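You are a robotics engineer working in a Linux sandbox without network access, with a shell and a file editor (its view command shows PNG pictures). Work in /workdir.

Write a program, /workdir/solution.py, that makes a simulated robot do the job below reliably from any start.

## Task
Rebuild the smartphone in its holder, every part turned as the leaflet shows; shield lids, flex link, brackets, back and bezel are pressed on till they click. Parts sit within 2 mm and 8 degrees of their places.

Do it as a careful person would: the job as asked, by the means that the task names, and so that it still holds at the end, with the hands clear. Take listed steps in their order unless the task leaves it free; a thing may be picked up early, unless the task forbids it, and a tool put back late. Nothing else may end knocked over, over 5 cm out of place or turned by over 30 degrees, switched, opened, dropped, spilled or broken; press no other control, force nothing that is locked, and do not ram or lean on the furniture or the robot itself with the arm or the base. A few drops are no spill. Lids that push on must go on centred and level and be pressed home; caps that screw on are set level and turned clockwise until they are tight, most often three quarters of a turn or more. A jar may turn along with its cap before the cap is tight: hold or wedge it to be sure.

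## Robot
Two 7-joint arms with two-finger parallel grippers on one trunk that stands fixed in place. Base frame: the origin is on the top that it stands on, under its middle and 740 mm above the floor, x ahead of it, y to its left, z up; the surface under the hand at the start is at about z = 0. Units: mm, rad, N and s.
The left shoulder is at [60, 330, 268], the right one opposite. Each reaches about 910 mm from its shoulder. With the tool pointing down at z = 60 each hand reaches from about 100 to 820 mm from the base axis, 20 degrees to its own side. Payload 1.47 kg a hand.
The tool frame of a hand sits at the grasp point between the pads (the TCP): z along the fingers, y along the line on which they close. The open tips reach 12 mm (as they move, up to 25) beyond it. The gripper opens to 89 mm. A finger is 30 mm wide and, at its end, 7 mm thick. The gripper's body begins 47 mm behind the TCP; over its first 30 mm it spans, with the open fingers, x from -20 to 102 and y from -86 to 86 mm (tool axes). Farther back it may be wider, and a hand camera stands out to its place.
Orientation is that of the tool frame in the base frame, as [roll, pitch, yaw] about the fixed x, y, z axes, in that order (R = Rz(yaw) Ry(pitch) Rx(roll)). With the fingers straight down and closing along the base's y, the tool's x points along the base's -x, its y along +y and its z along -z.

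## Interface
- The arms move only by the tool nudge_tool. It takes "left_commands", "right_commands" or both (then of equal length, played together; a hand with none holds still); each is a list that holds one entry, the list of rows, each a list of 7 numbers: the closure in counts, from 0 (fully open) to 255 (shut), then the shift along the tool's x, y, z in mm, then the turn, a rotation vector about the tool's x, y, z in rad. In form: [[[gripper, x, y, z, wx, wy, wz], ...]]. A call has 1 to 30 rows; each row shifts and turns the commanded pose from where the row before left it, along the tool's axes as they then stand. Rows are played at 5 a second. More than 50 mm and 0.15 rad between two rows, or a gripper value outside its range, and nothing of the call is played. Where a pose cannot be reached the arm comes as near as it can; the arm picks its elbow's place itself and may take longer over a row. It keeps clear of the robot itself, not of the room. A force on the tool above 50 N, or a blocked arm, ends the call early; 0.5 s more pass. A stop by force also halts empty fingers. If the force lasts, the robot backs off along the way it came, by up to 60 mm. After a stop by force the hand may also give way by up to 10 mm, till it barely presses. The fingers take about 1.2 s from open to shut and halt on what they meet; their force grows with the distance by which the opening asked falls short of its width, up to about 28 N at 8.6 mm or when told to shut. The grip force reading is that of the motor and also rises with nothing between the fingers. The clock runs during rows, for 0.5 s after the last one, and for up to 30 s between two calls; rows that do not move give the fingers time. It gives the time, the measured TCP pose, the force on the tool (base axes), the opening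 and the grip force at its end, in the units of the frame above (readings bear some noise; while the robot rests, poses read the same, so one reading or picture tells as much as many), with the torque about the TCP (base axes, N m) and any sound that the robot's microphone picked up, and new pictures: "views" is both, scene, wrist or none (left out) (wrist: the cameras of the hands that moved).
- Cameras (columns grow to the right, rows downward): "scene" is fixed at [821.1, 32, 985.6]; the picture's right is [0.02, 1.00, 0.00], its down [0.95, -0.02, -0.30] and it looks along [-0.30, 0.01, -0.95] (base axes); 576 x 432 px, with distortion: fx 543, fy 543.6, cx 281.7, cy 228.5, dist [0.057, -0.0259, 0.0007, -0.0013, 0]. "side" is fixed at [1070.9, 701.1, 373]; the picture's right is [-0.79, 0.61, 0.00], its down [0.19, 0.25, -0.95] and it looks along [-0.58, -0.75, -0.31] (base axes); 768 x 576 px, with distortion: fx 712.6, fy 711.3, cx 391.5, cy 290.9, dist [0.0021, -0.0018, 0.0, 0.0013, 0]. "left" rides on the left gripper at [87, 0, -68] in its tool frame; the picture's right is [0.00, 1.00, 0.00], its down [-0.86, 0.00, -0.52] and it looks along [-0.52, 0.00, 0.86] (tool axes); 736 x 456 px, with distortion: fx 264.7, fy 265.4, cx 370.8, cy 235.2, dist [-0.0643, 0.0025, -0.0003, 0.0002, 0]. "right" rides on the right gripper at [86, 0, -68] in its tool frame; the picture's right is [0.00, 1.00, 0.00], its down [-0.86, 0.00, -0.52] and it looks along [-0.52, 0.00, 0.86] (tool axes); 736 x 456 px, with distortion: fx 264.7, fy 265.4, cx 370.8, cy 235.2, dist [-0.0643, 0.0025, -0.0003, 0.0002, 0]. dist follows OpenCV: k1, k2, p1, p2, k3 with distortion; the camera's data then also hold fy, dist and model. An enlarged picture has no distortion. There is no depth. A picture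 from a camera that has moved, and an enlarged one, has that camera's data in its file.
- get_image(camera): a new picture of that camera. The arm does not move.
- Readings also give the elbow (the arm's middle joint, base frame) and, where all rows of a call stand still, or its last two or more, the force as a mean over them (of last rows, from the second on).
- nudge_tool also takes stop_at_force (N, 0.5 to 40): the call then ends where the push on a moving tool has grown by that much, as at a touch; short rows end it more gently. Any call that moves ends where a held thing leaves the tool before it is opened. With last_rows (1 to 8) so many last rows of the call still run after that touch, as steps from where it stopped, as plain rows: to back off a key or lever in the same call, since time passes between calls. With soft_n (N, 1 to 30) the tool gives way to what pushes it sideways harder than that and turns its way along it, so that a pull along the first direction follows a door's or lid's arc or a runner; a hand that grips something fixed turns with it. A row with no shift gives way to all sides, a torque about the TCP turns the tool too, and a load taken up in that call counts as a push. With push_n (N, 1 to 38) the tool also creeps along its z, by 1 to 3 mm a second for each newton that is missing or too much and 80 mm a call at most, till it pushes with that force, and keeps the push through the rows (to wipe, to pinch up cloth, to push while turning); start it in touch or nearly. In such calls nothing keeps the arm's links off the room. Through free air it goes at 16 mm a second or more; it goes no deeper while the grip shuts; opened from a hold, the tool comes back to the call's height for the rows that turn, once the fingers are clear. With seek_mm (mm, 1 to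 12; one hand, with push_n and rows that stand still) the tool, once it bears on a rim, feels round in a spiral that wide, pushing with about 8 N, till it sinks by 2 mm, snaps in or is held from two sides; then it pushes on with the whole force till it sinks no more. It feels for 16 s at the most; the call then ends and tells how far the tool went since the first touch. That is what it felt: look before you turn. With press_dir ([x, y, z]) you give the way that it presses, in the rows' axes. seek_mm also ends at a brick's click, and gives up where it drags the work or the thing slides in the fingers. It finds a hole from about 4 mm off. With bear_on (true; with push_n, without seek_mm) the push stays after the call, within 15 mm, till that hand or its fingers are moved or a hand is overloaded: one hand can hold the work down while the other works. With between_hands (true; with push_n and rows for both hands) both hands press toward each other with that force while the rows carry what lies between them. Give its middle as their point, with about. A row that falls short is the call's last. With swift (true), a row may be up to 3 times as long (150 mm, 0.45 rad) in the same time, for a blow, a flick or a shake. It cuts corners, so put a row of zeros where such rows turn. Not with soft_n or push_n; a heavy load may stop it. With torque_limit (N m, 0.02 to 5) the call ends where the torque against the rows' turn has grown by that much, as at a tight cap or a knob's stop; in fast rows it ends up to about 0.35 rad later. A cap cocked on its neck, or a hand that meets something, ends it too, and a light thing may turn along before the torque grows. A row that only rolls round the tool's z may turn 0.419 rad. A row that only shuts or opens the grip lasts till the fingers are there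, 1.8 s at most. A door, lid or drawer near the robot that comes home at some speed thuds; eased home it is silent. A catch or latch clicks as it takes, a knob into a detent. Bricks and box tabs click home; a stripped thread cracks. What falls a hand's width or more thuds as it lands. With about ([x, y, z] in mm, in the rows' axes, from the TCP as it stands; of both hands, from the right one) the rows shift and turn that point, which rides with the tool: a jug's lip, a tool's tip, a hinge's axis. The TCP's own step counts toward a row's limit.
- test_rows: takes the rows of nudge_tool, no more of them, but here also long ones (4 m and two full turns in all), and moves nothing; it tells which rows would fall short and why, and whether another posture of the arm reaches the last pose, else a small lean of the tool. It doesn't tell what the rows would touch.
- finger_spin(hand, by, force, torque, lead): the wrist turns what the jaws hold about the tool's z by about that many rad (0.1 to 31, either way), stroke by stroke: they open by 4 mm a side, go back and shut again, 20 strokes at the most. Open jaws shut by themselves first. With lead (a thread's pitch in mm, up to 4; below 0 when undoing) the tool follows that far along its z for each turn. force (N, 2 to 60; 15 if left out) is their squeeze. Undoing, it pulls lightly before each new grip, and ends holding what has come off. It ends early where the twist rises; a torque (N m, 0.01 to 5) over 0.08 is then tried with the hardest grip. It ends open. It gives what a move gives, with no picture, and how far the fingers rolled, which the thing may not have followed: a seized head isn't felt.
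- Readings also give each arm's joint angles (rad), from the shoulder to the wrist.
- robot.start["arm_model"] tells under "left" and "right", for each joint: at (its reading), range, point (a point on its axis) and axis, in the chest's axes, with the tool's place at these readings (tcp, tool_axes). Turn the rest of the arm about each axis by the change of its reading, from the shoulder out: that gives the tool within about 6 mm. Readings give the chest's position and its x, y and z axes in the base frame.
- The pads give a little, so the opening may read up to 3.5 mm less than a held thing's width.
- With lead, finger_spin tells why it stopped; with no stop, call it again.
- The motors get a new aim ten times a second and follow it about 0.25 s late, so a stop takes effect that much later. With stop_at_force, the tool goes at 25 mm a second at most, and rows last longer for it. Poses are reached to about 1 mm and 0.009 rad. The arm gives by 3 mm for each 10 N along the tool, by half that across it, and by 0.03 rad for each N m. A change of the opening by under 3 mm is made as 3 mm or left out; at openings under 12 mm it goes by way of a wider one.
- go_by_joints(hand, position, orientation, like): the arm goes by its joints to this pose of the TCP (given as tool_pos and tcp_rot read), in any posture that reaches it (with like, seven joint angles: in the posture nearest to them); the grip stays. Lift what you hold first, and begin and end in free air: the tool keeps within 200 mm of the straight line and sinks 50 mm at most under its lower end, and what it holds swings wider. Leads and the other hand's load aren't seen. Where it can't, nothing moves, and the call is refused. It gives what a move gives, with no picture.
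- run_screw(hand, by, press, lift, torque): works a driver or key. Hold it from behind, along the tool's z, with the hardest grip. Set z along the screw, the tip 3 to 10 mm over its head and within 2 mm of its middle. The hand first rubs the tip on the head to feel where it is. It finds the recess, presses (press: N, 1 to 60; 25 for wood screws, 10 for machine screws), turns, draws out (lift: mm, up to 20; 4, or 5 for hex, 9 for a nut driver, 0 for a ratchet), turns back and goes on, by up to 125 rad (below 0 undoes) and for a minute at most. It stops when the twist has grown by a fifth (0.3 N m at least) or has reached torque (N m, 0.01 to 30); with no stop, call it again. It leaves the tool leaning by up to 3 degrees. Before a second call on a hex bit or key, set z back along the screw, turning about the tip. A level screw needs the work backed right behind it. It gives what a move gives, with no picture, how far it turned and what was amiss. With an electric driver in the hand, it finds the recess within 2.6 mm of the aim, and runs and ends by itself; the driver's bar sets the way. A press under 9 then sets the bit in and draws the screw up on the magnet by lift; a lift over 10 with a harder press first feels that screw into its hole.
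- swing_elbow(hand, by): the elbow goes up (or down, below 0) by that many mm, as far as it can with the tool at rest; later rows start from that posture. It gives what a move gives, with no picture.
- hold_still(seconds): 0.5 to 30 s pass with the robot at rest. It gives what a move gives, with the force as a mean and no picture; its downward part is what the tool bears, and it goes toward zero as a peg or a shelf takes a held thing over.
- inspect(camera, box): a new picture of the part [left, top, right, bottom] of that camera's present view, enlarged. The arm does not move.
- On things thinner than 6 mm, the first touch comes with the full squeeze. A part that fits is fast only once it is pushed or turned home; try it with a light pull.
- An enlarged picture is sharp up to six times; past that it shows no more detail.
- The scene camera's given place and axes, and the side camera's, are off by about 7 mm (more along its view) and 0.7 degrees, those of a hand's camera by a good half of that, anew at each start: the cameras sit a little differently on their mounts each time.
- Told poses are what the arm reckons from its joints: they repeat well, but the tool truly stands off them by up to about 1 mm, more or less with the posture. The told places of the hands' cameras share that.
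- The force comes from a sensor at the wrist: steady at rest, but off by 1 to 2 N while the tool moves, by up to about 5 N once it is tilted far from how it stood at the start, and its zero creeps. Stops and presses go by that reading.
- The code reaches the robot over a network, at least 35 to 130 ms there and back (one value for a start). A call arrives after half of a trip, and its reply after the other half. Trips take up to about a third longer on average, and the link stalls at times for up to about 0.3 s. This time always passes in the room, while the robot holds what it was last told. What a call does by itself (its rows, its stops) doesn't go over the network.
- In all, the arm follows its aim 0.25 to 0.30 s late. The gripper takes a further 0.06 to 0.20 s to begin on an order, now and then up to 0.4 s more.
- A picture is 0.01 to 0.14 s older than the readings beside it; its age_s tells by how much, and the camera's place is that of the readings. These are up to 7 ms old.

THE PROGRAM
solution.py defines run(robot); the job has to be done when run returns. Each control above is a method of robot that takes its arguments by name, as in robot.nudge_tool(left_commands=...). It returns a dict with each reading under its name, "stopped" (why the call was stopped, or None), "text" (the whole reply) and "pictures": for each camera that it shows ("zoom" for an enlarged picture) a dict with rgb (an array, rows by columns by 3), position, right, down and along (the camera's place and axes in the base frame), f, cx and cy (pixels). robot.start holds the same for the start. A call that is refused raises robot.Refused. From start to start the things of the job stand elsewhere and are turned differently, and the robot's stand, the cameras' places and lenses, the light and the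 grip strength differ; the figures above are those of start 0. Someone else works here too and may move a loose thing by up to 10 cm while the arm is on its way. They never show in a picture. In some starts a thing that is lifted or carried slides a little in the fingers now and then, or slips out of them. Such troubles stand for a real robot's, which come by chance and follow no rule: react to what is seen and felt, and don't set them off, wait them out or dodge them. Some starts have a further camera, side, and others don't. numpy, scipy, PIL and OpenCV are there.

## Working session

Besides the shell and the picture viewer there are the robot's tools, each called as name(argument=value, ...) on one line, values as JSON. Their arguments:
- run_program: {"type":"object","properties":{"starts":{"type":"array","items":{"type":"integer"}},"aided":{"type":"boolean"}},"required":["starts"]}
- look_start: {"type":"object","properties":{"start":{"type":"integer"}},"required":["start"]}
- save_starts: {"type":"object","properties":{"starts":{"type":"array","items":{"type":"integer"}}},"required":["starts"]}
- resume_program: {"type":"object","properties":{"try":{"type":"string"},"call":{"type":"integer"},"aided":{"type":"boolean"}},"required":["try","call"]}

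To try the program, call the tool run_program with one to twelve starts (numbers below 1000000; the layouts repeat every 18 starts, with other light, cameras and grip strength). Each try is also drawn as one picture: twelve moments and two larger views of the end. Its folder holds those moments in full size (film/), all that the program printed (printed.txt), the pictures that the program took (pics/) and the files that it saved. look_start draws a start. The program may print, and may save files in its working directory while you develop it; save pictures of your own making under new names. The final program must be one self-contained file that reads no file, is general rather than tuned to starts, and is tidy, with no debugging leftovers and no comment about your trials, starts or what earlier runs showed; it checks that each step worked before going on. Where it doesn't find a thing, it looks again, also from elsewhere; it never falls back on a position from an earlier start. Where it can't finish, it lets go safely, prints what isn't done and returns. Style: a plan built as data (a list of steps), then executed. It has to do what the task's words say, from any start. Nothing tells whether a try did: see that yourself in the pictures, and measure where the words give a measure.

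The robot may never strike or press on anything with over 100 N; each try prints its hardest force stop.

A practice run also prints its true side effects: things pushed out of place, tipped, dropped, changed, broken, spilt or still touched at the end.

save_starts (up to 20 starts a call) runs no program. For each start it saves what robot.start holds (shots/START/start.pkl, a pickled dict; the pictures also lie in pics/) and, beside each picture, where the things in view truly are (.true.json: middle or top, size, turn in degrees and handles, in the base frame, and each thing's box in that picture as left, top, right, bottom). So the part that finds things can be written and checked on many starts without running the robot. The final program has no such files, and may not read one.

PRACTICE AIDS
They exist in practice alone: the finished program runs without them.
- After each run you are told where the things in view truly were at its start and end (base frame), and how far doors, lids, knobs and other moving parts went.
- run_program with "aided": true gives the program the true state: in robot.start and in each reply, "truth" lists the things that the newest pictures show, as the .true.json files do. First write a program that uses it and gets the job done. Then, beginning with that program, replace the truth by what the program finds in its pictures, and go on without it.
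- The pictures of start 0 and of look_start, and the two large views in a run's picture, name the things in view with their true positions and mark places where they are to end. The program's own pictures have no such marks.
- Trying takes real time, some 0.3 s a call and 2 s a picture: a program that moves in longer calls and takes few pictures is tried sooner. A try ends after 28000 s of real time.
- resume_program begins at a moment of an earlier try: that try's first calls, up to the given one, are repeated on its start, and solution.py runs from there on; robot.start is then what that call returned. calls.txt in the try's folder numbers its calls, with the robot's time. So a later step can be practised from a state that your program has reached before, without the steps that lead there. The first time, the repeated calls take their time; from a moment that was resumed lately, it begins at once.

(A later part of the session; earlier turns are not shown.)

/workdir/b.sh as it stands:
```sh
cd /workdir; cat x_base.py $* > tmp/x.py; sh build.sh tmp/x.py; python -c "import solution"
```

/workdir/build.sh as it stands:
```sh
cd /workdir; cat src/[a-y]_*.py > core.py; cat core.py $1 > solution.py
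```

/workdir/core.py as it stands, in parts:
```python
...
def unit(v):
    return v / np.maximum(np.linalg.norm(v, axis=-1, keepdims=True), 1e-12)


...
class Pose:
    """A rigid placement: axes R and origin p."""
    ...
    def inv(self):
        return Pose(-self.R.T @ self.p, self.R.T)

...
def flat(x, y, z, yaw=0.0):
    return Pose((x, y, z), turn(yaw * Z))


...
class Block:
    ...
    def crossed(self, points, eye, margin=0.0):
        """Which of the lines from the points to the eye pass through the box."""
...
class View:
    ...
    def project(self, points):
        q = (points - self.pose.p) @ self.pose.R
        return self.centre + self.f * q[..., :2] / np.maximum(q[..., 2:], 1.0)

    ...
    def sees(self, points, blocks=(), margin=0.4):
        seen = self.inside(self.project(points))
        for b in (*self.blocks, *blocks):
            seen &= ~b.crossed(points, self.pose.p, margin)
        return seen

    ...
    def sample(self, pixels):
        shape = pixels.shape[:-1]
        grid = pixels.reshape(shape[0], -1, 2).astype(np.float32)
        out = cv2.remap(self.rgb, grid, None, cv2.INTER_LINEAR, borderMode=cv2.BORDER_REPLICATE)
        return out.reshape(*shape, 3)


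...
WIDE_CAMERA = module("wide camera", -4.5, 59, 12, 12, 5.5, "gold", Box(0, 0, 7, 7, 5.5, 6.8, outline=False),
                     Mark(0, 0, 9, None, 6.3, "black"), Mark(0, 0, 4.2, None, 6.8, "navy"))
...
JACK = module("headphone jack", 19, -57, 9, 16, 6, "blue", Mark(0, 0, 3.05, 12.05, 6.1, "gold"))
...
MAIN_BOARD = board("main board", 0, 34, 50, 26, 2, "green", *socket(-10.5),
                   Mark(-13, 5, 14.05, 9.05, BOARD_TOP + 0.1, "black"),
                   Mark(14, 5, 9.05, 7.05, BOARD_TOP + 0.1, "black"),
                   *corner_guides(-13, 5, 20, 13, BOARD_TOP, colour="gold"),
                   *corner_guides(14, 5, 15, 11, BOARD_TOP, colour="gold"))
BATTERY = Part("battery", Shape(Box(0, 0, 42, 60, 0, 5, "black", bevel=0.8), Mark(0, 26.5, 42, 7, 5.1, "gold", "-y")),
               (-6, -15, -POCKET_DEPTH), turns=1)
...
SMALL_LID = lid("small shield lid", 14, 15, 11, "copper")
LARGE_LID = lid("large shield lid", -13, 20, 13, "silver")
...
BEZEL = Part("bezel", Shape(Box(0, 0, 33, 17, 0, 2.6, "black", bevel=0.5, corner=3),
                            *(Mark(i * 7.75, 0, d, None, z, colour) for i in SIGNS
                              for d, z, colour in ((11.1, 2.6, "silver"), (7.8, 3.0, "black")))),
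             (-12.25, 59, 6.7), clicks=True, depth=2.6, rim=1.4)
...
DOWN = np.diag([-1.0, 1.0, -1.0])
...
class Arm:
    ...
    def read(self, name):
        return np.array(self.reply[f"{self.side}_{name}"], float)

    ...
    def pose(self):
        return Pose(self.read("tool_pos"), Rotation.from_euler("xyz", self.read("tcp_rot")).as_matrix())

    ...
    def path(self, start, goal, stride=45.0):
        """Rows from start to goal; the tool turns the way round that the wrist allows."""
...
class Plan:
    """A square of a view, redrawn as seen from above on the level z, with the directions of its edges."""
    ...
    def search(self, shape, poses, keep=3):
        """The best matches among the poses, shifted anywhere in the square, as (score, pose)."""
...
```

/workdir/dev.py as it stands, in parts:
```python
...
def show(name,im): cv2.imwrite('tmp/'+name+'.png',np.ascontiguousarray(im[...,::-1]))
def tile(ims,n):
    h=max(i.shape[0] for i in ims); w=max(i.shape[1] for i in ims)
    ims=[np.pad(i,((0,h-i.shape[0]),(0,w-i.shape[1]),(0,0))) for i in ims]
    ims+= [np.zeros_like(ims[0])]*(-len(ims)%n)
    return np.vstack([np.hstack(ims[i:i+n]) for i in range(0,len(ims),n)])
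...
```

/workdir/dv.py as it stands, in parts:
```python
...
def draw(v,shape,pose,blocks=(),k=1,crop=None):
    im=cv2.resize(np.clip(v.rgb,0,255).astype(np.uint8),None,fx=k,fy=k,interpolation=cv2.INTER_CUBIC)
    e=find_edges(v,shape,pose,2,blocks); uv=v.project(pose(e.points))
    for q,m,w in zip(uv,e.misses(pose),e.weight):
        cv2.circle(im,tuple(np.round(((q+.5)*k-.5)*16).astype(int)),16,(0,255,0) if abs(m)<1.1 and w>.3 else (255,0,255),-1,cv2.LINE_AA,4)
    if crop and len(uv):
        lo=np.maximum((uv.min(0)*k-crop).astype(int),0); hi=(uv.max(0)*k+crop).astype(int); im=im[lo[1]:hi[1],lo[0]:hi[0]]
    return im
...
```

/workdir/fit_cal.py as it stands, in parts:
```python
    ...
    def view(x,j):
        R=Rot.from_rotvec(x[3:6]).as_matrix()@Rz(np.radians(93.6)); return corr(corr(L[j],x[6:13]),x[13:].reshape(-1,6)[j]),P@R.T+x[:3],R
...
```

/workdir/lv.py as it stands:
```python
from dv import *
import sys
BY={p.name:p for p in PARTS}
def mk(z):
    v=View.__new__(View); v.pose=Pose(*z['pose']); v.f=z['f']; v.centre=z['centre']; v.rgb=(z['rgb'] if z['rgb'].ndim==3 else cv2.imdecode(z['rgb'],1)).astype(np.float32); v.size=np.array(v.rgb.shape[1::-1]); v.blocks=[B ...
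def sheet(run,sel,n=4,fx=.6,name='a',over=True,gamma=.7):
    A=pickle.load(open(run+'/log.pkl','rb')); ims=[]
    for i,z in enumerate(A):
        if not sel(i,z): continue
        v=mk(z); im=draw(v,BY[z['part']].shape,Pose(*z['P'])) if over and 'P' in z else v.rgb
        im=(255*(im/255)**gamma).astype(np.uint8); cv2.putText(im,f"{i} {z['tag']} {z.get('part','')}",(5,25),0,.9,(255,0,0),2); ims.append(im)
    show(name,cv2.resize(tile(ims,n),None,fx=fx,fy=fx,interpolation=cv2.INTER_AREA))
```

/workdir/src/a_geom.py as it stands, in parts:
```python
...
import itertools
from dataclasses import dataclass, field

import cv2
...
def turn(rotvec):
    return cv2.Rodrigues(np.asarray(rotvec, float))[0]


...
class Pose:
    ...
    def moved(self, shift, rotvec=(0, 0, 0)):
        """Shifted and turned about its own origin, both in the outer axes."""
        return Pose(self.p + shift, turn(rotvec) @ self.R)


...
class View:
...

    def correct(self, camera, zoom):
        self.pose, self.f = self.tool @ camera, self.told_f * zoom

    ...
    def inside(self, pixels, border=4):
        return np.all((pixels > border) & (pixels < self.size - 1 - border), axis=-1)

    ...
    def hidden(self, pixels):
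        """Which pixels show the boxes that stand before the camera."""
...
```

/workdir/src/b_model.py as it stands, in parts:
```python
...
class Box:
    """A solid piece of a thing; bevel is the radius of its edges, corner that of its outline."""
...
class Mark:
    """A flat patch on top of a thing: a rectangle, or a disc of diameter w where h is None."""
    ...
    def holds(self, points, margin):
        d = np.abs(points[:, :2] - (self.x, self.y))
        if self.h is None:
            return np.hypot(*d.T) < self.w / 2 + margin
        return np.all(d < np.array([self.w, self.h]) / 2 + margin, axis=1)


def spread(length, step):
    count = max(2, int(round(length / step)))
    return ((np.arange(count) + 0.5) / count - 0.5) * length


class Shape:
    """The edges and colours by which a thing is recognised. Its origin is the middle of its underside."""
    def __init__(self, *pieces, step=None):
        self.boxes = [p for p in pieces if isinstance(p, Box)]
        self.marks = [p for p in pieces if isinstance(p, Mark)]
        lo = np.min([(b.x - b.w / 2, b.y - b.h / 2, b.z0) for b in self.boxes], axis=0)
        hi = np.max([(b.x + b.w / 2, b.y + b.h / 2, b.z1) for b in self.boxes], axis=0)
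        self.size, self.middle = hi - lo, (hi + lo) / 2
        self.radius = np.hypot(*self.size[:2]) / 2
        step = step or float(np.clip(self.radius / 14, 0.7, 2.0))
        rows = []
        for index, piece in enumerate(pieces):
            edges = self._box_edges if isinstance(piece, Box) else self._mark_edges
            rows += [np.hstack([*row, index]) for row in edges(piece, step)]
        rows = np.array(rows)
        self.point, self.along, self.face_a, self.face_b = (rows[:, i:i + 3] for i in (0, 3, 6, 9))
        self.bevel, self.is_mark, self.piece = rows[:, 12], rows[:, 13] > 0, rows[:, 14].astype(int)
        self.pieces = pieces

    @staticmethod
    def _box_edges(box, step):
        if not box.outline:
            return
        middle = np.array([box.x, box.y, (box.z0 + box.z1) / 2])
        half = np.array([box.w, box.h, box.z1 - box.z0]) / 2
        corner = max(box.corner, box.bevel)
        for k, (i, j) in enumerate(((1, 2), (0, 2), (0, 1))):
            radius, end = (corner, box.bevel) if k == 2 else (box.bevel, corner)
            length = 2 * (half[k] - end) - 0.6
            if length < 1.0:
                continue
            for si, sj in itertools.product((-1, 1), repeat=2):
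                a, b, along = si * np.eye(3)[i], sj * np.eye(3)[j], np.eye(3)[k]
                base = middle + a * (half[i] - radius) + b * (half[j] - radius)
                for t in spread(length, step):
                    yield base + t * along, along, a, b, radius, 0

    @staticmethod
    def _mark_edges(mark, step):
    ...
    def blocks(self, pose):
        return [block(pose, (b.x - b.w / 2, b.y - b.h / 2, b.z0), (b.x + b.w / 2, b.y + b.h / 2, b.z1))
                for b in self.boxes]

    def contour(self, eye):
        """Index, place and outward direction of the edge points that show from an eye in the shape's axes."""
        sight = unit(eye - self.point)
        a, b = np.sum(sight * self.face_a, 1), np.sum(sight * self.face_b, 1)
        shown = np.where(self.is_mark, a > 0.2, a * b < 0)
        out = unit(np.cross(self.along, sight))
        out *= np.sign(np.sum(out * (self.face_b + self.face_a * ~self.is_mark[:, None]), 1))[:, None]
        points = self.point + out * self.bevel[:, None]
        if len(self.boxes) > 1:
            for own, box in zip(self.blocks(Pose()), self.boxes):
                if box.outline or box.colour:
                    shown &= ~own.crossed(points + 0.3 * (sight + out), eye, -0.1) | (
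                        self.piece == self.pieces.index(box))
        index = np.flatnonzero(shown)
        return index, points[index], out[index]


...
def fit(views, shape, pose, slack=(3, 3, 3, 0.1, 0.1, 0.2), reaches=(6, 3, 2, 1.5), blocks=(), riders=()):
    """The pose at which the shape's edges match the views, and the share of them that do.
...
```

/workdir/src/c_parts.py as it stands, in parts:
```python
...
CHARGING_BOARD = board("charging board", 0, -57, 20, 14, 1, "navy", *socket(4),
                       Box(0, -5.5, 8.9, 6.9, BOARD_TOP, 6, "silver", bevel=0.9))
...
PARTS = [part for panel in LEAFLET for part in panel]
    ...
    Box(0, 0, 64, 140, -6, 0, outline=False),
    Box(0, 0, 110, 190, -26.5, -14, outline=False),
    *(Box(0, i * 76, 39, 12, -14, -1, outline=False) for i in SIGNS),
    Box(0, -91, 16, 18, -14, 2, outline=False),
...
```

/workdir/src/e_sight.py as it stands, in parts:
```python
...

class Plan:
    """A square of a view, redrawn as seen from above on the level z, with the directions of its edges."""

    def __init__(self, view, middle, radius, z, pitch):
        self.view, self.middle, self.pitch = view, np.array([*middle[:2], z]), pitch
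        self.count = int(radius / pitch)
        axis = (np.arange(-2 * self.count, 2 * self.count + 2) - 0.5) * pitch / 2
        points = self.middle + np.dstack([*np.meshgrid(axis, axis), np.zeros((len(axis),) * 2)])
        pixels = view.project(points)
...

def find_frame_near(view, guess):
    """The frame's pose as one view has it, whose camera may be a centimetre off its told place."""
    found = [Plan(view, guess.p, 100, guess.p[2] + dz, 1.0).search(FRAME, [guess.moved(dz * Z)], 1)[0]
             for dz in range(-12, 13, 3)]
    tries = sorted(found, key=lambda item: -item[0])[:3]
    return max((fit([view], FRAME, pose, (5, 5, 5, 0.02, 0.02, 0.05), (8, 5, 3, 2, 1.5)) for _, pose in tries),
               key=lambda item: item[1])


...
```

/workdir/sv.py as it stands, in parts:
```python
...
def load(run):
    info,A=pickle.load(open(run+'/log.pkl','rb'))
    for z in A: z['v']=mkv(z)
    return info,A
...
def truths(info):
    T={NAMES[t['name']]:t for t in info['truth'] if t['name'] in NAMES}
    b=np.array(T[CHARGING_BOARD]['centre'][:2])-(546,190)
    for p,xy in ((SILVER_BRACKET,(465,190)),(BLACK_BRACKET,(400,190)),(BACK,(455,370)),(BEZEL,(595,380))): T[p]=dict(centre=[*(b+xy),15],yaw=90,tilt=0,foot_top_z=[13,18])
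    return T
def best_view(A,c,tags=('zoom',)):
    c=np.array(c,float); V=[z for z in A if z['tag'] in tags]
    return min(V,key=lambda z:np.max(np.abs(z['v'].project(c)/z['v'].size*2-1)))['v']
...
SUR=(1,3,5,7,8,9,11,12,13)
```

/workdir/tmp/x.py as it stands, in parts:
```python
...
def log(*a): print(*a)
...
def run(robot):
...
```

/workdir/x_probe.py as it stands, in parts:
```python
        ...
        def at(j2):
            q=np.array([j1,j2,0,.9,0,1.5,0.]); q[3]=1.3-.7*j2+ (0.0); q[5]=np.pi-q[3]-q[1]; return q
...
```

View /workdir/tmp/a.png

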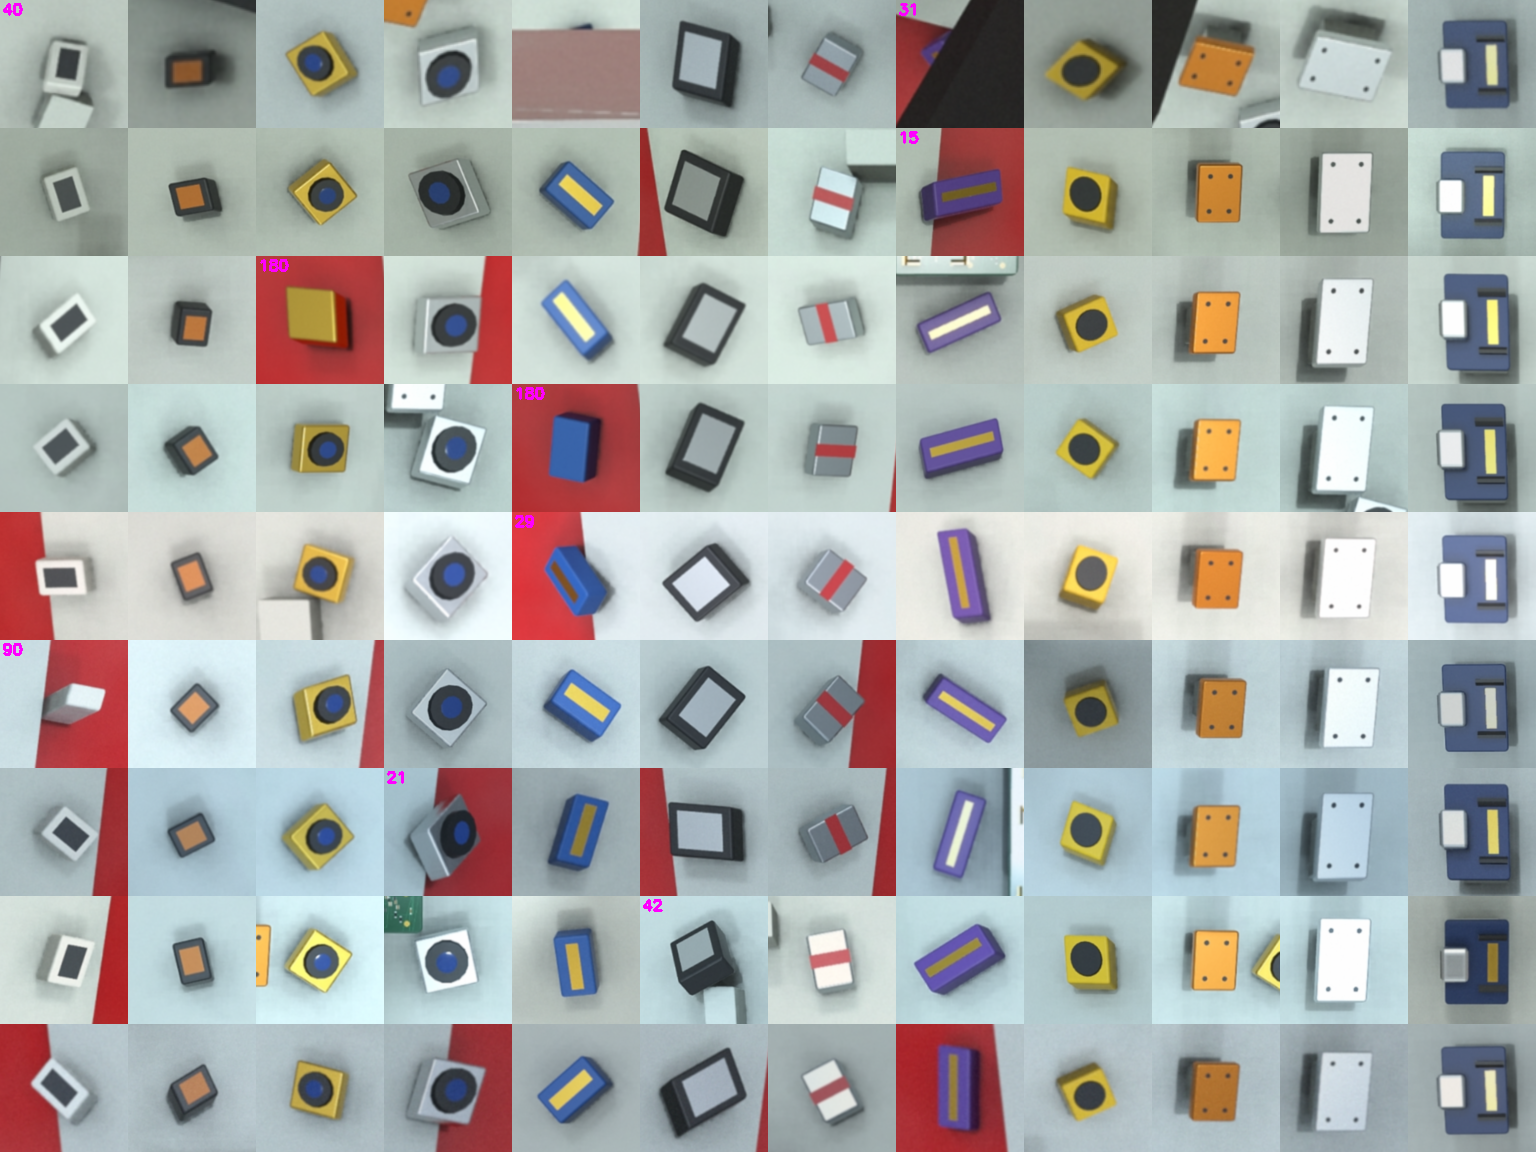

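```bash
cd /workdir
python - <<'E'
import json
for s in range(18):
    T={}
    for c in('scene','side','left','right'):
        for t in json.load(open(f'shots/{s}/pics/000_{c}.true.json'))['things']: T[t['name']]=t
    print(s,[(n,t['centre'],t['tilt']) for n,t in T.items() if t['tilt'] or t['foot_top_z'][0]<3])
E
python - <<'E'
import re
s=open('/workdir/src/b_model.py').read()
s=s.replace('''        self.pieces = pieces

''','''        self.pieces = pieces
        rows = np.array([np.hstack([*row, index]) for index, piece in enumerate(pieces) if piece.colour
                         for row in self._surface(piece, 1.5 * step)]).reshape(-1, 7)
        for index, mark in enumerate(pieces):
            if isinstance(mark, Mark):
                rows = rows[~(mark.holds(rows, 0.4) & (rows[:, 5] > 0) & (rows[:, 6] < index))]
        self.dot, self.facing, self.owner = rows[:, :3], rows[:, 3:6], rows[:, 6].astype(int)

    @staticmethod
    def _surface(piece, step):
        if isinstance(piece, Mark):
            dots = np.array([(piece.x + x, piece.y + y, piece.z) for x in spread(piece.w - 0.8, step)
                             for y in spread((piece.h or piece.w) - 0.8, step)])
            return [(dot, Z) for dot in dots[piece.holds(dots, -0.4)]]
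        middle = np.array([piece.x, piece.y, (piece.z0 + piece.z1) / 2])
        size = np.array([piece.w, piece.h, piece.z1 - piece.z0])
        return [(middle + sign * size * out / 2 + a * np.roll(out, 1) + b * np.roll(out, 2), sign * out)
                for out in np.eye(3) for sign in (-1, 1)
                for a in spread(0.85 * size @ np.roll(out, 1), step) for b in spread(0.85 * size @ np.roll(out, 2), step)]

''')
s=s.replace('''        if len(self.boxes) > 1:
            for own, box in zip(self.blocks(Pose()), self.boxes):
                if box.outline or box.colour:
                    shown &= ~own.crossed(points + 0.3 * (sight + out), eye, -0.1) | (
                        self.piece == self.pieces.index(box))
        index = np.flatnonzero(shown)
        return index, points[index], out[index]
''','''        index = np.flatnonzero(shown & self._clear(points + 0.3 * (sight + out), self.piece, eye))
        return index, points[index], out[index]

    def _clear(self, points, owners, eye):
        clear = np.ones(len(points), bool)
        for index, own in self.opaque:
            clear &= ~own.crossed(points, eye, -0.1) | (owners == index)
        return clear

    def colours(self, view, pose, blocks=()):
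        """For each coloured piece that shows: the name of its colour, and the colours that the view has there."""
        eye = pose.inv(view.pose.p)
        shown = (np.sum(unit(eye - self.dot) * self.facing, 1) > 0.3) & self._clear(self.dot, self.owner, eye)
        shown &= view.sees(pose(self.dot), blocks)
        return [(self.pieces[index].colour, view.sample(view.project(pose(self.dot[shown & (self.owner == index)]))))
                for index in np.unique(self.owner[shown])]
''')
s=s.replace('''        self.pieces = pieces
''','''        self.pieces = pieces
        self.opaque = [(pieces.index(box), own) for box, own in zip(self.boxes, self.blocks(Pose()))
                       if len(self.boxes) > 1 and (box.outline or box.colour)]
''')
open('/workdir/src/b_model.py','w').write(s)
E
sh b.sh x_probe.py
cat > tmp/v.py <<'E'
import sys,time; sys.path.insert(0,'.')
from sv import *
import collections
C=collections.defaultdict(list); ims=[]; G={}
for s in SUR:
    info,A=load(f'runs/026_start{s}'); T=truths(info)
    for p,t in T.items():
        if t['tilt']: continue
        v=best_view(A,t['centre'],('zoom',) if p.shape.radius<40 else ('over',)); g=flat(*t['centre'][:2],t['foot_top_z'][0]+.4,np.radians(t['yaw']))
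        pl=Plan(v,g.p,8+p.shape.radius,g.p[2]+p.body.z1,.4)
        P,sc=fit([v],p.shape,pl.search(p.shape,[g],1)[0][1],(3,3,.3,.01,.01,.2)); G[s,p.name]=(P.p,P.R,sc)
        if sc<.7: print(s,p.name,round(sc,2)); continue
        for n,c in p.shape.colours(v,P): m=np.median(c,0); C[n,p.name].append([np.log((m[0]+8)/(m[1]+8)),np.log((m[2]+8)/(m[1]+8)),m.max()])
pickle.dump(G,open('tmp/gt.pkl','wb'))
for k in sorted(C): a=np.array(C[k]); print(k,len(a),*np.percentile(a,(0,50,100),axis=0).T)
E
python tmp/v.py
```

```text
0 []
1 [('earpiece', [443.0, -205.0, 9.0], 40), ('antenna module', [679.0, -222.0, 4.0], 31)]
2 []
3 [('antenna module', [630.0, -243.0, 5.0], 15)]
4 []
5 [('wide camera', [688.0, 15.0, 3.0], 180)]
6 []
7 [('headphone jack', [688.0, 182.0, 3.0], 180)]
8 [('headphone jack', [672.0, 146.0, 6.0], 29)]
9 [('earpiece', [676.0, -23.0, 6.0], 90)]
10 []
11 [('main camera', [673.0, -23.0, 6.0], 21)]
12 [('ringer module', [401.0, -78.0, 11.0], 42)]
13 [('antenna module', [329.0, -316.0, 3.0], 0)]
14 [('ringer module', [683.0, 85.0, 3.0], 0), ('headphone jack', [336.0, 350.0, 5.0], 20)]
15 []
16 [('vibration unit', [439.0, 369.0, 9.0], 46)]
17 []
1 headphone jack 0.12
1 battery 0.66
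5 main board 0.64
5 bezel 0.69
7 main board 0.62
8 wide camera 0.67
8 battery 0.68
8 large shield lid 0.66
8 black bracket 0.63
11 large shield lid 0.61
12 large shield lid 0.67
12 silver bracket 0.61
12 bezel 0.66
13 charging board 0.69
13 large shield lid 0.64
13 black bracket 0.68
('black', 'back') 18 [-0.33 -0.22 -0.13] [-0.01  0.04  0.07] [46.7  57.22 78.62]
('black', 'battery') 7 [-0.15 -0.1  -0.05] [-0.03  0.07  0.12] [ 78.91  87.23 135.45]
('black', 'bezel') 21 [-0.16 -0.12 -0.05] [-0.01  0.15  0.21] [45.69 57.46 93.87]
('black', 'black bracket') 16 [-0.13 -0.1  -0.07] [-0.04  0.02  0.09] [45.09 60.04 79.82]
('black', 'charging board') 16 [-0.12 -0.07 -0.02] [0.01 0.06 0.17] [54.35 70.04 95.33]
('black', 'earpiece') 7 [-0.1  -0.08 -0.01] [-0.02  0.03  0.1 ] [77.65 86.09 88.68]
('black', 'fingerprint sensor') 9 [-0.13 -0.07  0.01] [-0.03  0.03  0.11] [ 53.33  67.35 100.05]
('black', 'flex link') 11 [-0.15 -0.07  0.35] [-0.47  0.    0.07] [ 52.01  86.25 182.8 ]
('black', 'front camera') 9 [-0.13 -0.07  0.03] [-0.07  0.    0.1 ] [ 51.59  97.31 113.82]
('black', 'main board') 28 [-0.24 -0.08  0.01] [-0.15  0.05  0.11] [ 36.93  81.27 111.76]
('black', 'main camera') 8 [-0.14 -0.07 -0.05] [-0.02  0.05  0.09] [ 45.99  67.08 101.82]
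('black', 'ringer') 8 [-0.1  -0.07 -0.04] [-0.02  0.06  0.09] [49.3  64.27 82.95]
('black', 'wide camera') 7 [-0.14 -0.08 -0.06] [-0.03  0.04  0.07] [59.15 66.93 99.08]
('blue', 'headphone jack') 6 [-0.51 -0.37 -0.19] [0.25 0.37 0.48] [108.43 162.26 193.98]
('copper', 'flex link') 9 [0.19 0.34 0.39] [-0.57 -0.46 -0.19] [163.33 193.94 225.05]
('copper', 'front camera') 9 [0.27 0.36 0.43] [-0.68 -0.41 -0.32] [136.53 187.2  224.02]
('copper', 'small shield lid') 9 [0.3  0.39 0.47] [-0.9  -0.8  -0.73] [174.   217.77 254.26]
('gold', 'antenna') 7 [-0.04  0.1   0.21] [-0.82 -0.72 -0.12] [146.58 202.74 254.78]
('gold', 'battery') 7 [0.1  0.17 0.22] [-0.81 -0.71 -0.53] [186.33 217.55 254.54]
('gold', 'charging board') 8 [-0.02  0.    0.17] [-0.85 -0.47 -0.  ] [143.66 230.63 254.82]
('gold', 'fingerprint sensor') 9 [0.06 0.12 0.18] [-1.06 -0.61 -0.47] [ 87.96 124.3  213.08]
('gold', 'headphone jack') 6 [-0.    0.11  0.15] [-0.86 -0.75 -0.38] [139.94 230.4  254.82]
('gold', 'main board') 119 [-0.11  0.05  0.2 ] [-0.93 -0.57 -0.02] [ 78.99 169.59 254.88]
('gold', 'wide camera') 7 [0.01 0.09 0.13] [-0.76 -0.56 -0.48] [132.65 151.74 254.59]
('green', 'main board') 7 [-0.51 -0.45 -0.12] [-0.26 -0.14  0.04] [ 72.1  110.49 247.48]
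('navy', 'charging board') 8 [-0.24 -0.16 -0.11] [0.21 0.27 0.39] [ 86.65 122.12 162.02]
('navy', 'main camera') 8 [-0.42 -0.38 -0.35] [0.51 0.56 0.6 ] [110.32 139.91 174.74]
('navy', 'wide camera') 7 [-0.43 -0.39 -0.36] [0.5  0.57 0.63] [118.72 136.75 174.21]
('purple', 'antenna') 7 [-0.05  0.1   0.32] [0.25 0.38 0.68] [118.06 124.38 175.46]
('red', 'vibration unit') 9 [0.58 0.85 0.97] [0.01 0.05 0.1 ] [150.69 174.15 204.47]
('silver', 'bezel') 14 [-0.11 -0.09 -0.06] [0.02 0.07 0.09] [164.2  203.97 251.64]
('silver', 'charging board') 8 [-0.05 -0.01 -0.  ] [-0.01  0.    0.01] [161.6  232.18 254.79]
('silver', 'flex link') 18 [-0.08 -0.01  0.04] [-0.06  0.    0.04] [200.69 236.8  254.42]
('silver', 'large shield lid') 5 [-0.06 -0.03  0.  ] [-0.01  0.    0.01] [215.74 243.85 254.48]
('silver', 'main camera') 8 [-0.11 -0.08 -0.02] [-0.06  0.    0.04] [134.47 163.03 254.56]
('silver', 'ringer') 8 [-0.09 -0.07 -0.04] [-0.04  0.04  0.06] [144.88 187.85 240.1 ]
('silver', 'silver bracket') 8 [-0.09 -0.06 -0.02] [-0.    0.03  0.05] [190.26 231.24 254.58]
('silver', 'vibration unit') 9 [-0.1  -0.08  0.02] [-0.03  0.03  0.07] [121.04 162.72 254.17]
('teal', 'back') 9 [-1.01 -0.86 -0.61] [0.   0.04 0.07] [101.54 152.84 198.14]
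('white', 'earpiece') 7 [-0.08 -0.05  0.02] [-0.05 -0.02  0.03] [130.4  211.91 244.26]
```

```bash
cd /workdir; python - <<'E'
s=open('src/b_model.py').read()
s+='''

NEUTRAL = np.array([-0.06, 0.02])
HUES = {"black": (0, 0), "silver": (0, 0), "white": (0, 0), "gold": (0.17, -0.72), "copper": (0.43, -0.62),
        "red": (0.9, 0), "purple": (0.2, 0.42), "blue": (-0.28, 0.4), "teal": (-0.8, 0), "green": (-0.4, -0.16)}


def likeness(name, rgb):
    """How well (0 to 1) colours suit their name; glare may wash a colour out."""
    hue, light = np.array(HUES[name]), rgb.max(1)
    tint = np.log((rgb[:, ::2] + 8) / (rgb[:, 1:2] + 8)) - NEUTRAL
    strength = np.clip(tint @ hue / (hue @ hue + 1e-9), np.interp(light, (215, 250), (0.5, 0)), 1.8)
    suits = np.exp(-0.5 * np.sum((tint - strength[:, None] * hue) ** 2, 1) / 0.15 ** 2)
    if name == "black":
        return suits * np.interp(light, (100, 150), (1, 0))
    return suits * (1 if hue.any() else np.interp(light, (50, 100), (0, 1)))


def colour_score(views, shape, pose, blocks=()):
    """How well the views show the shape's colours in their places; small pieces count for more than their size."""
    pieces = [likeness(*piece) for view in views for piece in shape.colours(view, pose, blocks)]
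    weights = np.sqrt([len(piece) for piece in pieces])
    return float(weights @ [piece.mean() for piece in pieces] / weights.sum()) if pieces else 0.0
'''
open('src/b_model.py','w').write(s)
s=open('src/c_parts.py').read().replace('"navy"','"blue"')
s=s.replace('''    Box(0, 0, 110, 190, -26.5, -14, outline=False),
''','''    Box(0, 0, 110, 190, -26, -14, corner=6),
''')
s+='''

SHEET = Shape(Box(0, 0, 420, 297, 0, 0.1, outline=False), Mark(0, 0, 420, 297, 0), step=8)
SHEET_LEAN = Pose(10 * Z, turn(np.pi / 2 * Z) @ turn(1.035 * X)) @ Pose((0, 148.5, 0))
'''
open('src/c_parts.py','w').write(s)
s=open('src/e_sight.py').read()
a=s.index('class Plan'); b=s.index('def find_frame_near')
s=s[:a]+'''def edge_field(image, floor):
    """The direction of the edges at each pixel, as the doubled angle's cosine and sine; faint ones count for less."""
    gx, gy = (cv2.Sobel(image, cv2.CV_32F, *d, scale=1 / 8) for d in ((1, 0), (0, 1)))
    tensor = cv2.GaussianBlur(np.dstack([np.sum(gy * gy - gx * gx, 2), -np.sum(2 * gx * gy, 2)]), (0, 0), 0.6)
    return tensor / (np.linalg.norm(tensor, axis=2, keepdims=True) + floor)


def doubled(direction):
    angle = 2 * np.arctan2(direction[..., 1], direction[..., 0])
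    return np.stack([np.cos(angle), np.sin(angle)], -1)


class Plan:
    """A piece of a view, redrawn as seen from above on the level of its middle."""

    def __init__(self, view, middle, half, pitch):
        self.view, self.middle, self.pitch = view, np.array(middle, float), pitch
        self.count = (np.broadcast_to(half, 2) / pitch).astype(int)
        x, y = np.meshgrid(*((np.arange(-2 * n, 2 * n + 2) - 0.5) * pitch / 2 for n in self.count))
        pixels = view.project(self.middle + np.dstack([x, y, 0 * x]))
        image = cv2.resize(np.sqrt(view.sample(pixels) + 10), None, fx=0.5, fy=0.5, interpolation=cv2.INTER_AREA)
        self.image = cv2.GaussianBlur(image, (0, 0), 0.6)
        self.seen = view.inside(pixels[::2, ::2]) & ~view.hidden(pixels[::2, ::2])
        self.field = edge_field(self.image, 0.06) * self.seen[..., None]

    def place(self, cell):
        return self.middle + np.array([*(cell - self.count) * self.pitch, 0])

    def match(self, shape, pose):
        """How well the edges of the shape, turned and raised as in pose, suit each place of the plan."""
        pose = pose.moved((self.middle - pose(shape.middle)) * (1, 1, 0))
        eye = self.view.pose.p
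        index, points, _ = shape.contour(pose.inv(eye))
        ends = [pose(points + t * shape.along[index]) for t in (0, 0.1)]
        a, b = (eye + (e - eye) * (self.middle[2] - eye[2]) / (e[:, 2:] - eye[2]) for e in ends)
        cells = np.round((a - self.middle)[:, :2] / self.pitch).astype(int)
        half = np.abs(cells).max(0)
        kernel = np.zeros((2 * half[1] + 1, 2 * half[0] + 1, 2), np.float32)
        np.add.at(kernel, tuple((cells + half).T[::-1]), doubled(b - a) / len(a))
        padded = cv2.copyMakeBorder(self.field, half[1], half[1], half[0], half[0], cv2.BORDER_CONSTANT)
        return cv2.matchTemplate(padded, kernel, cv2.TM_CCORR), pose

    def search(self, shape, poses, keep=2):
        """The best matches among the poses, each shifted anywhere in the plan, as (score, pose)."""
        found = []
        for pose in poses:
            scores, pose = self.match(shape, pose)
            for _ in range(keep):
                _, score, _, cell = cv2.minMaxLoc(scores)
                found.append((score, pose.moved(self.place(cell) - self.middle)))
                cv2.circle(scores, cell, 5, -1, -1)
        return sorted(found, key=lambda item: -item[0])

    def spots(self):
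        """Places where something small stands out from the top around it."""
        image = np.clip(15.5 * self.image, 0, 255).astype(np.uint8)
        apart = cv2.absdiff(image, cv2.medianBlur(image, 41)).max(2) > 11
        sharp = cv2.morphologyEx(image, cv2.MORPH_GRADIENT, np.ones((3, 3))).max(2) > 8
        mask = cv2.morphologyEx((apart & sharp & self.seen).astype(np.float32), cv2.MORPH_OPEN, np.ones((2, 2)))
        mass = cv2.GaussianBlur(mask, (0, 0), 4)
        return [self.place(cell[::-1]) for cell in np.argwhere((mass > 0.15) & (mass >= cv2.dilate(mass, np.ones((11, 11)))))]


@dataclass(eq=False)
class Sighting:
    """Where a part seems to lie, and how well (0 to 1) the pictures bear that out."""
    part: Part
    pose: Pose
    score: float

    @property
    def middle(self):
        return self.pose(self.part.shape.middle)


def postures(part, step, leans):
    """The turns in which a part may lie, tipped by each of the leans."""
    axes = {1: (X, Y, -X, -Y), 2: (X, Y), 4: (X,)}[part.turns]
    for lean in leans:
        level = lean in (0, np.pi)
        for axis in axes[:1] if level else axes:
            for yaw in spread(2 * np.pi / (part.turns if level else 1), step):
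                yield turn(yaw * Z) @ turn(lean * axis)


def levelled(part, pose):
    """The nearest pose in which the part lies flat on one of its faces."""
    up = pose.R[:, np.argmax(np.abs(pose.R[2]))]
    middle = Pose(part.shape.middle)
    return (pose @ middle).moved(0, np.arccos(min(abs(up[2]), 1)) * unit(np.cross(up, Z * up[2]))) @ middle.inv


def best_depth(views, shape, pose, blocks):
    """Slide a pose along the first view's line of sight to where the other views see it too."""
    sight = views[0].pose.p - pose(shape.middle)
    poses = [pose.moved(sight * rise / sight[2]) for rise in np.arange(-14, 14.1, 0.7)]

    def support(view, q):
        index, points, _ = shape.contour(pose.inv(view.pose.p))
        a, b = (view.project(q(points + t * shape.along[index])) for t in (0, 0.1))
        field = cv2.remap(view.field, a[None].astype(np.float32), None, cv2.INTER_LINEAR)[0]
        return np.mean(np.sum(field * doubled(b - a), 1))

    return max(poses, key=lambda q: sum(support(view, q) for view in views[1:]))


def recognise(views, part, middle, half, leans=(0,), blocks=(), tries=2):
    """The best sightings of a part whose middle lies within half of the given one."""
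    shape = part.shape
    pitch = float(np.clip(shape.radius / 35, 0.4, 2))
    plan = Plan(views[0], middle + shape.size[2] / 2 * Z, np.add(half, shape.radius), pitch)
    turns = postures(part, min(2.6 * pitch / shape.radius, 0.2), leans)
    matches = plan.search(shape, [Pose(middle - R @ shape.middle, R) for R in turns])
    matches = [(score * colour_score(views[:1], shape, pose), pose) for score, pose in matches[:15 * tries]]
    starts, found = [], []
    for score, pose in sorted(matches, key=lambda item: -item[0]):
        if score > 0.15 and len(starts) < tries and all(
                np.linalg.norm(pose.p - q.p) + shape.radius * np.linalg.norm(pose.R - q.R) > 8 * pitch for q in starts):
            starts.append(pose)
    for pose in starts:
        rise, lean = 3 if views[1:] else 0.3, 0.2 if leans[1:] else 0.005
        pose = best_depth(views, shape, pose, blocks) if views[1:] else pose
        pose, score = fit(views, shape, pose, (3, 3, rise, lean, lean, 0.2), blocks=blocks)
        found.append(Sighting(part, pose, score * colour_score(views, shape, pose, blocks)))
    return sorted(found, key=lambda sighting: -sighting.score)


'''+s[b:]
s=s.replace('Plan(view, guess.p, 100, guess.p[2] + dz, 1.0)','Plan(view, guess.p + dz * Z, 110, 1.0)')
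open('src/e_sight.py','w').write(s)
s=open('src/a_geom.py').read()
s=s.replace('''    def correct(self''','''    @cached_property
    def field(self):
        return cv2.GaussianBlur(edge_field(np.sqrt(self.rgb + 10), 0.02), (0, 0), 2)

    def correct(self''').replace('from dataclasses import dataclass, field','from dataclasses import dataclass\nfrom functools import cached_property')
open('src/a_geom.py','w').write(s)
E
sh b.sh x_probe.py
cat > tmp/v.py <<'E'
import sys,time; sys.path.insert(0,'.')
from sv import *
cv2.setNumThreads(1)
def one(s):
    info,A=load(f'runs/026_start{s}'); T=truths(info); c=info['cal']['left']; F=Pose(c[3],c[4]); S=[]; t0=time.time(); ns=0
    for z in A:
        if z['tag']!='over': continue
        v=z['v']; y=z['y']
        for p in PARTS:
            if p.shape.radius>20: S+=recognise([v],p,np.array([500,y,13.4+p.shape.middle[2]]),(200,100))
        t1=time.time()
        for sp in Plan(v,(500,y,9),(240,130),1).spots():
            if abs(sp[1]-y)>112 or np.all(np.abs(F.inv(sp)[:2])<(60,100)) or not 275<sp[0]<705: continue
            if any(q.score>.5 and q.part.shape.radius>20 and np.all(np.abs(q.pose.inv(sp)[:2])<q.part.shape.size[:2]/2+2) for q in S): continue
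            w=best_view([a for a in A if a.get('y')==y],sp,('zoom','over')) if 0 else best_view(A,sp); ns+=1
            for p in PARTS:
                if p.shape.radius<=20: S+=recognise([w],p,np.array([*sp[:2],4.4+(9 if p.clicks or p is CHARGING_BOARD else 0)+p.shape.middle[2]]),4)
    out=f'start {s} spots {ns} time {time.time()-t0:.0f}\n'; 
    for p in PARTS:
        d=lambda q:np.hypot(*(q.middle-T[p]['centre'])[:2])
        g=max([q.score for q in S if q.part is p and d(q)<6],default=0); b=max([q for q in S if q.part is p and d(q)>=6],key=lambda q:q.score,default=None)
        if g<.6 or (b and b.score>g-.25): out+=f"   {p.name} tilt {T[p]['tilt']} true {g:.2f} false {b.score if b else 0:.2f} {b.middle if b else ''} {[o.name for o in T if b and np.hypot(*(b.middle-T[o]['centre'])[:2])<12]}\n"
    return out
from multiprocessing import Pool
for o in Pool(2).imap(one,SUR): print(o,end='')
E
time python tmp/v.py
```

```text
Still running in the background as job /tmp/bash_jobs.1000/841811376fff (pid 4495).
```

```bash
cat /tmp/bash_jobs.1000/841811376fff/stdout /tmp/bash_jobs.1000/841811376fff/stderr; top -bn1 | head -12
```

```text
top - 21:35:13 up  3:11,  0 users,  load average: 2.11, 1.81, 1.09
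Tasks: 85 total, 3 running, 82 sleep, 0 d-sleep, 0 stopped, 0 zombie
%Cpu(s):100.0 us,  0.0 sy,  0.0 ni,  0.0 id,  0.0 wa,  0.0 hi,  0.0 si,  0.0 st 
MiB Mem :   3984.7 total,   2839.6 free,    928.6 used,    441.3 buff/cache     
MiB Swap:      0.0 total,      0.0 free,      0.0 used.   3056.1 avail Mem 

  PID USER      PR  NI    VIRT    RES    SHR S  %CPU  %MEM     TIME+ COMMAND
 4510 agent     20   0  716696 322416  23880 R  99.1   7.9   9:57.42 python3.13
 4511 agent     20   0  720244 325292  23196 R  99.1   8.0   9:56.46 python3.13
    1 root      10 -10   65740  13744   9976 S   0.0   0.3   0:35.17 process_a+
    2 root      20   0       0      0      0 S   0.0   0.0   0:00.00 kthreadd
    3 root      20   0       0      0      0 S   0.0   0.0   0:00.00 pool_work+
```

```bash
kill -- -$(cat /tmp/bash_jobs.1000/841811376fff/pid); cd /workdir; cat > tmp/p.py <<'E'
import sys,time; sys.path.insert(0,'.')
from sv import *
import cProfile,pstats
info,A=load('runs/026_start12'); T=truths(info)
v=[z['v'] for z in A if z['tag']=='over'][0]
def f():
    for p in PARTS:
        t=time.time()
        if p.shape.radius>20: r=recognise([v],p,np.array([500,110,13.4+p.shape.middle[2]]),(200,100))
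        else: r=recognise([best_view(A,T[JACK]['centre'])],p,np.array(T[JACK]['centre']),4)
        print(p.name,round(time.time()-t,2),[round(q.score,2) for q in r])
cProfile.run('f()','tmp/prof'); pstats.Stats('tmp/prof').sort_stats('tottime').print_stats(12)
E
timeout 300 python tmp/p.py | cut -c1-150
```

```text
earpiece 0.05 []
front camera 0.04 []
wide camera 0.04 []
main camera 0.06 []
charging board 0.26 [0.2, 0.19]
headphone jack 0.08 [0.98, 0.98]
ringer 0.08 []
antenna 0.1 [0.19, 0.11]
vibration unit 0.06 []
fingerprint sensor 0.04 []
main board 1.44 []
battery 1.03 [0.19, 0.19]
small shield lid 0.06 []
large shield lid 0.09 []
flex link 0.46 [0.23, 0.19]
black bracket 0.67 [0.96, 0.95]
silver bracket 0.71 [0.6, 0.47]
back 0.59 [0.1]
bezel 0.11 []
Thu Dec 31 21:35:28 2026    tmp/prof

         580061 function calls in 5.950 seconds

   Ordered by: internal time
   List reduced from 205 to 12 due to restriction <12>

   ncalls  tottime  percall  cumtime  percall filename:lineno(function)
      778    4.403    0.006    4.403    0.006 {matchTemplate}
    45459    0.336    0.000    0.336    0.000 {method 'reduce' of 'numpy.ufunc' objects}
     7359    0.167    0.000    0.539    0.000 /workdir/core.py:73(crossed)
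     4003    0.128    0.000    0.128    0.000 /workdir/core.py:120(project)
    21825    0.078    0.000    0.082    0.000 /workdir/core.py:40(__call__)
      838    0.052    0.000    0.341    0.000 /workdir/core.py:273(contour)
     1996    0.042    0.000    0.081    0.000 /workdir/core.py:388(likeness)
       19    0.038    0.002    0.263    0.014 /workdir/core.py:759(__init__)
      778    0.035    0.000    0.035    0.000 {copyMakeBorder}
      778    0.034    0.000    4.878    0.006 /workdir/core.py:772(match)
     2315    0.029    0.000    0.029    0.000 {remap}
```

```bash
cd /workdir; python - <<'E'
s=open('src/e_sight.py').read()
s=s.replace('''    def spots(self):''','''    def shows(self, colour):
        return np.sum(likeness(colour, self.image[self.seen] ** 2 - 10) > 0.5) > 10

    def spots(self):''')
s=s.replace('''    turns = postures(''','''    if not all(plan.shows(piece.colour) for piece in shape.pieces[:1 if leans[1:] else 3] if piece.colour):
        return []
    turns = postures(''').replace('shape.radius / 35, 0.4, 2','shape.radius / 28, 0.4, 2')
open('src/e_sight.py','w').write(s)
s=open('tmp/v.py').read()
s=s.replace("print(o,end='')","print(o,end='',flush=True)")
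open('tmp/sur_eval.py','w').write(s)
E
sh b.sh x_probe.py; time OMP_NUM_THREADS=1 python tmp/sur_eval.py
```

```text
start 1 spots 186 time 71
   earpiece tilt 40 true 0.71 false 0.50 [ 603.68 -127.53    6.9 ] ['large shield lid']
   headphone jack tilt 0 true 0.00 false 0.38 [541.84 139.99   7.37] ['charging board']
   antenna tilt 31 true 0.00 false 0.00  []
   main board tilt 0 true 0.57 false 0.39 [ 515.49 -613.23   16.05] []
   battery tilt 0 true 0.76 false 0.54 [504.72   2.52  15.91] []
   black bracket tilt 0 true 0.73 false 0.58 [ 565.38 -249.61   16.1 ] []
   bezel tilt 0 true 0.59 false 0.25 [273.94  37.15  14.7 ] []
start 3 spots 932 time 204
   fingerprint sensor tilt 0 true 0.82 false 0.72 [ 591.12 -181.45    6.93] ['wide camera']
   battery tilt 0 true 0.60 false 0.23 [422.05  25.44  15.89] []
   small shield lid tilt 0 true 0.59 false 0.40 [ 563.08 -115.02   14.9 ] ['large shield lid']
start 5 spots 553 time 132
   wide camera tilt 180 true 0.00 false 0.26 [ 632.49 -153.49    7.79] ['fingerprint sensor']
   main board tilt 0 true 0.56 false 0.33 [712.95 438.76  16.1 ] []
start 7 spots 600 time 133
   headphone jack tilt 180 true 0.00 false 0.30 [524.03 -94.61   7.4 ] []
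   main board tilt 0 true 0.47 false 0.31 [713.04 390.14  16.05] []
   small shield lid tilt 0 true 0.60 false 0.39 [610.52 -33.11  14.9 ] ['large shield lid']
start 8 spots 401 time 216
   wide camera tilt 0 true 0.52 false 0.23 [ 579.49 -229.12    7.8 ] ['fingerprint sensor']
   headphone jack tilt 29 true 0.22 false 0.43 [542.   142.23   7.4 ] ['charging board']
   battery tilt 0 true 0.35 false 0.23 [492.7    9.34  15.89] []
   large shield lid tilt 0 true 0.69 false 0.53 [ 396.73 -143.46   14.9 ] []
   bezel tilt 0 true 0.59 false 0.27 [ 587.27 -263.35   14.71] []
start 9 spots 435 time 106
   earpiece tilt 90 true 0.09 false 0.45 [ 578.54 -274.76    6.89] []
   charging board tilt 0 true 0.00 false 0.23 [ 554.5  -257.95   16.38] []
   battery tilt 0 true 0.31 false 0.00  []
   bezel tilt 0 true 0.55 false 0.23 [ 590.02 -274.97   14.71] []
Still running in the background as job /tmp/bash_jobs.1000/1215fe5183cb (pid 4693).
```

```bash
kill -- -$(cat /tmp/bash_jobs.1000/1215fe5183cb/pid); cd /workdir; python - <<'E'
s=open('src/e_sight.py').read()
a=s.index('        return [self.place(cell[::-1])'); b=s.index('\n',a)
s=s[:a]+'''        spots = []
        while (peak := cv2.minMaxLoc(mass))[1] > 0.15:
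            spots.append(self.place(peak[3]))
            cv2.circle(mass, peak[3], 11, 0, -1)
        return spots'''+s[b:]
open('src/e_sight.py','w').write(s)
E
sh b.sh x_probe.py; cat > tmp/v.py <<'E'
import sys,time; sys.path.insert(0,'.')
from sv import *
G=pickle.load(open('tmp/gt.pkl','rb')); ims=[]
for s,p in ((9,BATTERY),(8,BATTERY),(7,MAIN_BOARD),(9,CHARGING_BOARD),(9,BEZEL),(8,WIDE_CAMERA),(8,LARGE_LID),(3,SMALL_LID)):
    info,A=load(f'runs/026_start{s}'); P=Pose(*G[s,p.name][:2]); v=best_view(A,P.p,('zoom',) if p.shape.radius<20 else ('over',))
    im=draw(v,p.shape,P,k=3,crop=40); ims.append(cv2.resize(im,None,fx=380/max(im.shape),fy=380/max(im.shape)))
    print(s,p.name,round(G[s,p.name][2],2),round(colour_score([v],p.shape,P),2),[(n,np.median(c,0).round(),likeness(n,c).mean().round(2)) for n,c in p.shape.colours(v,P)][:4])
show('a',tile(ims,4)); ims=[]
info,A=load('runs/026_start3')
for z in A:
    if z['tag']=='over':
        pl=Plan(z['v'],(500,z['y'],9),(240,130),1); im=np.clip(pl.image**2,0,255).astype(np.uint8)
        for sp in pl.spots(): cv2.circle(im,tuple((sp-pl.middle)[:2].astype(int)+pl.count),4,(255,0,255),1)
        ims.append(im)
show('b',tile(ims,3))
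E
python tmp/v.py
```

```text
9 battery 0.77 0.43 [('black', array([112., 123., 133.], dtype=float32), np.float64(0.25)), ('gold', array([251., 220., 131.], dtype=float32), np.float64(0.91))]
8 battery 0.68 0.49 [('black', array([125., 123., 125.], dtype=float32), np.float64(0.33)), ('gold', array([254., 218., 122.], dtype=float32), np.float64(0.89))]
7 main board 0.62 0.57 [('green', array([234., 248., 251.], dtype=float32), np.float64(0.95)), ('gold', array([240., 250., 253.], dtype=float32), np.float64(0.99)), ('black', array([148., 161., 163.], dtype=float32), np.float64(0.0)), ('black', array([138., 150., 151.], dtype=float32), np.float64(0.0))]
9 charging board 0.85 0.82 [('blue', array([ 78.,  93., 124.], dtype=float32), np.float64(0.91)), ('gold', array([205., 209., 197.], dtype=float32), np.float64(0.17)), ('black', array([54., 58., 62.], dtype=float32), np.float64(0.95)), ('black', array([60., 66., 70.], dtype=float32), np.float64(0.96))]
9 bezel 0.76 0.72 [('black', array([52., 59., 65.], dtype=float32), np.float64(0.88)), ('silver', array([178., 198., 210.], dtype=float32), np.float64(0.94)), ('black', array([41., 48., 60.], dtype=float32), np.float64(0.39)), ('silver', array([171., 191., 205.], dtype=float32), np.float64(0.92))]
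8 wide camera 0.67 0.75 [('gold', array([229., 186.,  78.], dtype=float32), np.float64(0.91)), ('black', array([72., 71., 67.], dtype=float32), np.float64(0.62)), ('blue', array([ 59.,  82., 147.], dtype=float32), np.float64(0.77))]
8 large shield lid 0.66 0.92 [('silver', array([254., 254., 255.], dtype=float32), np.float64(0.92))]
3 small shield lid 0.93 0.63 [('copper', array([203., 133.,  50.], dtype=float32), np.float64(0.63))]
```

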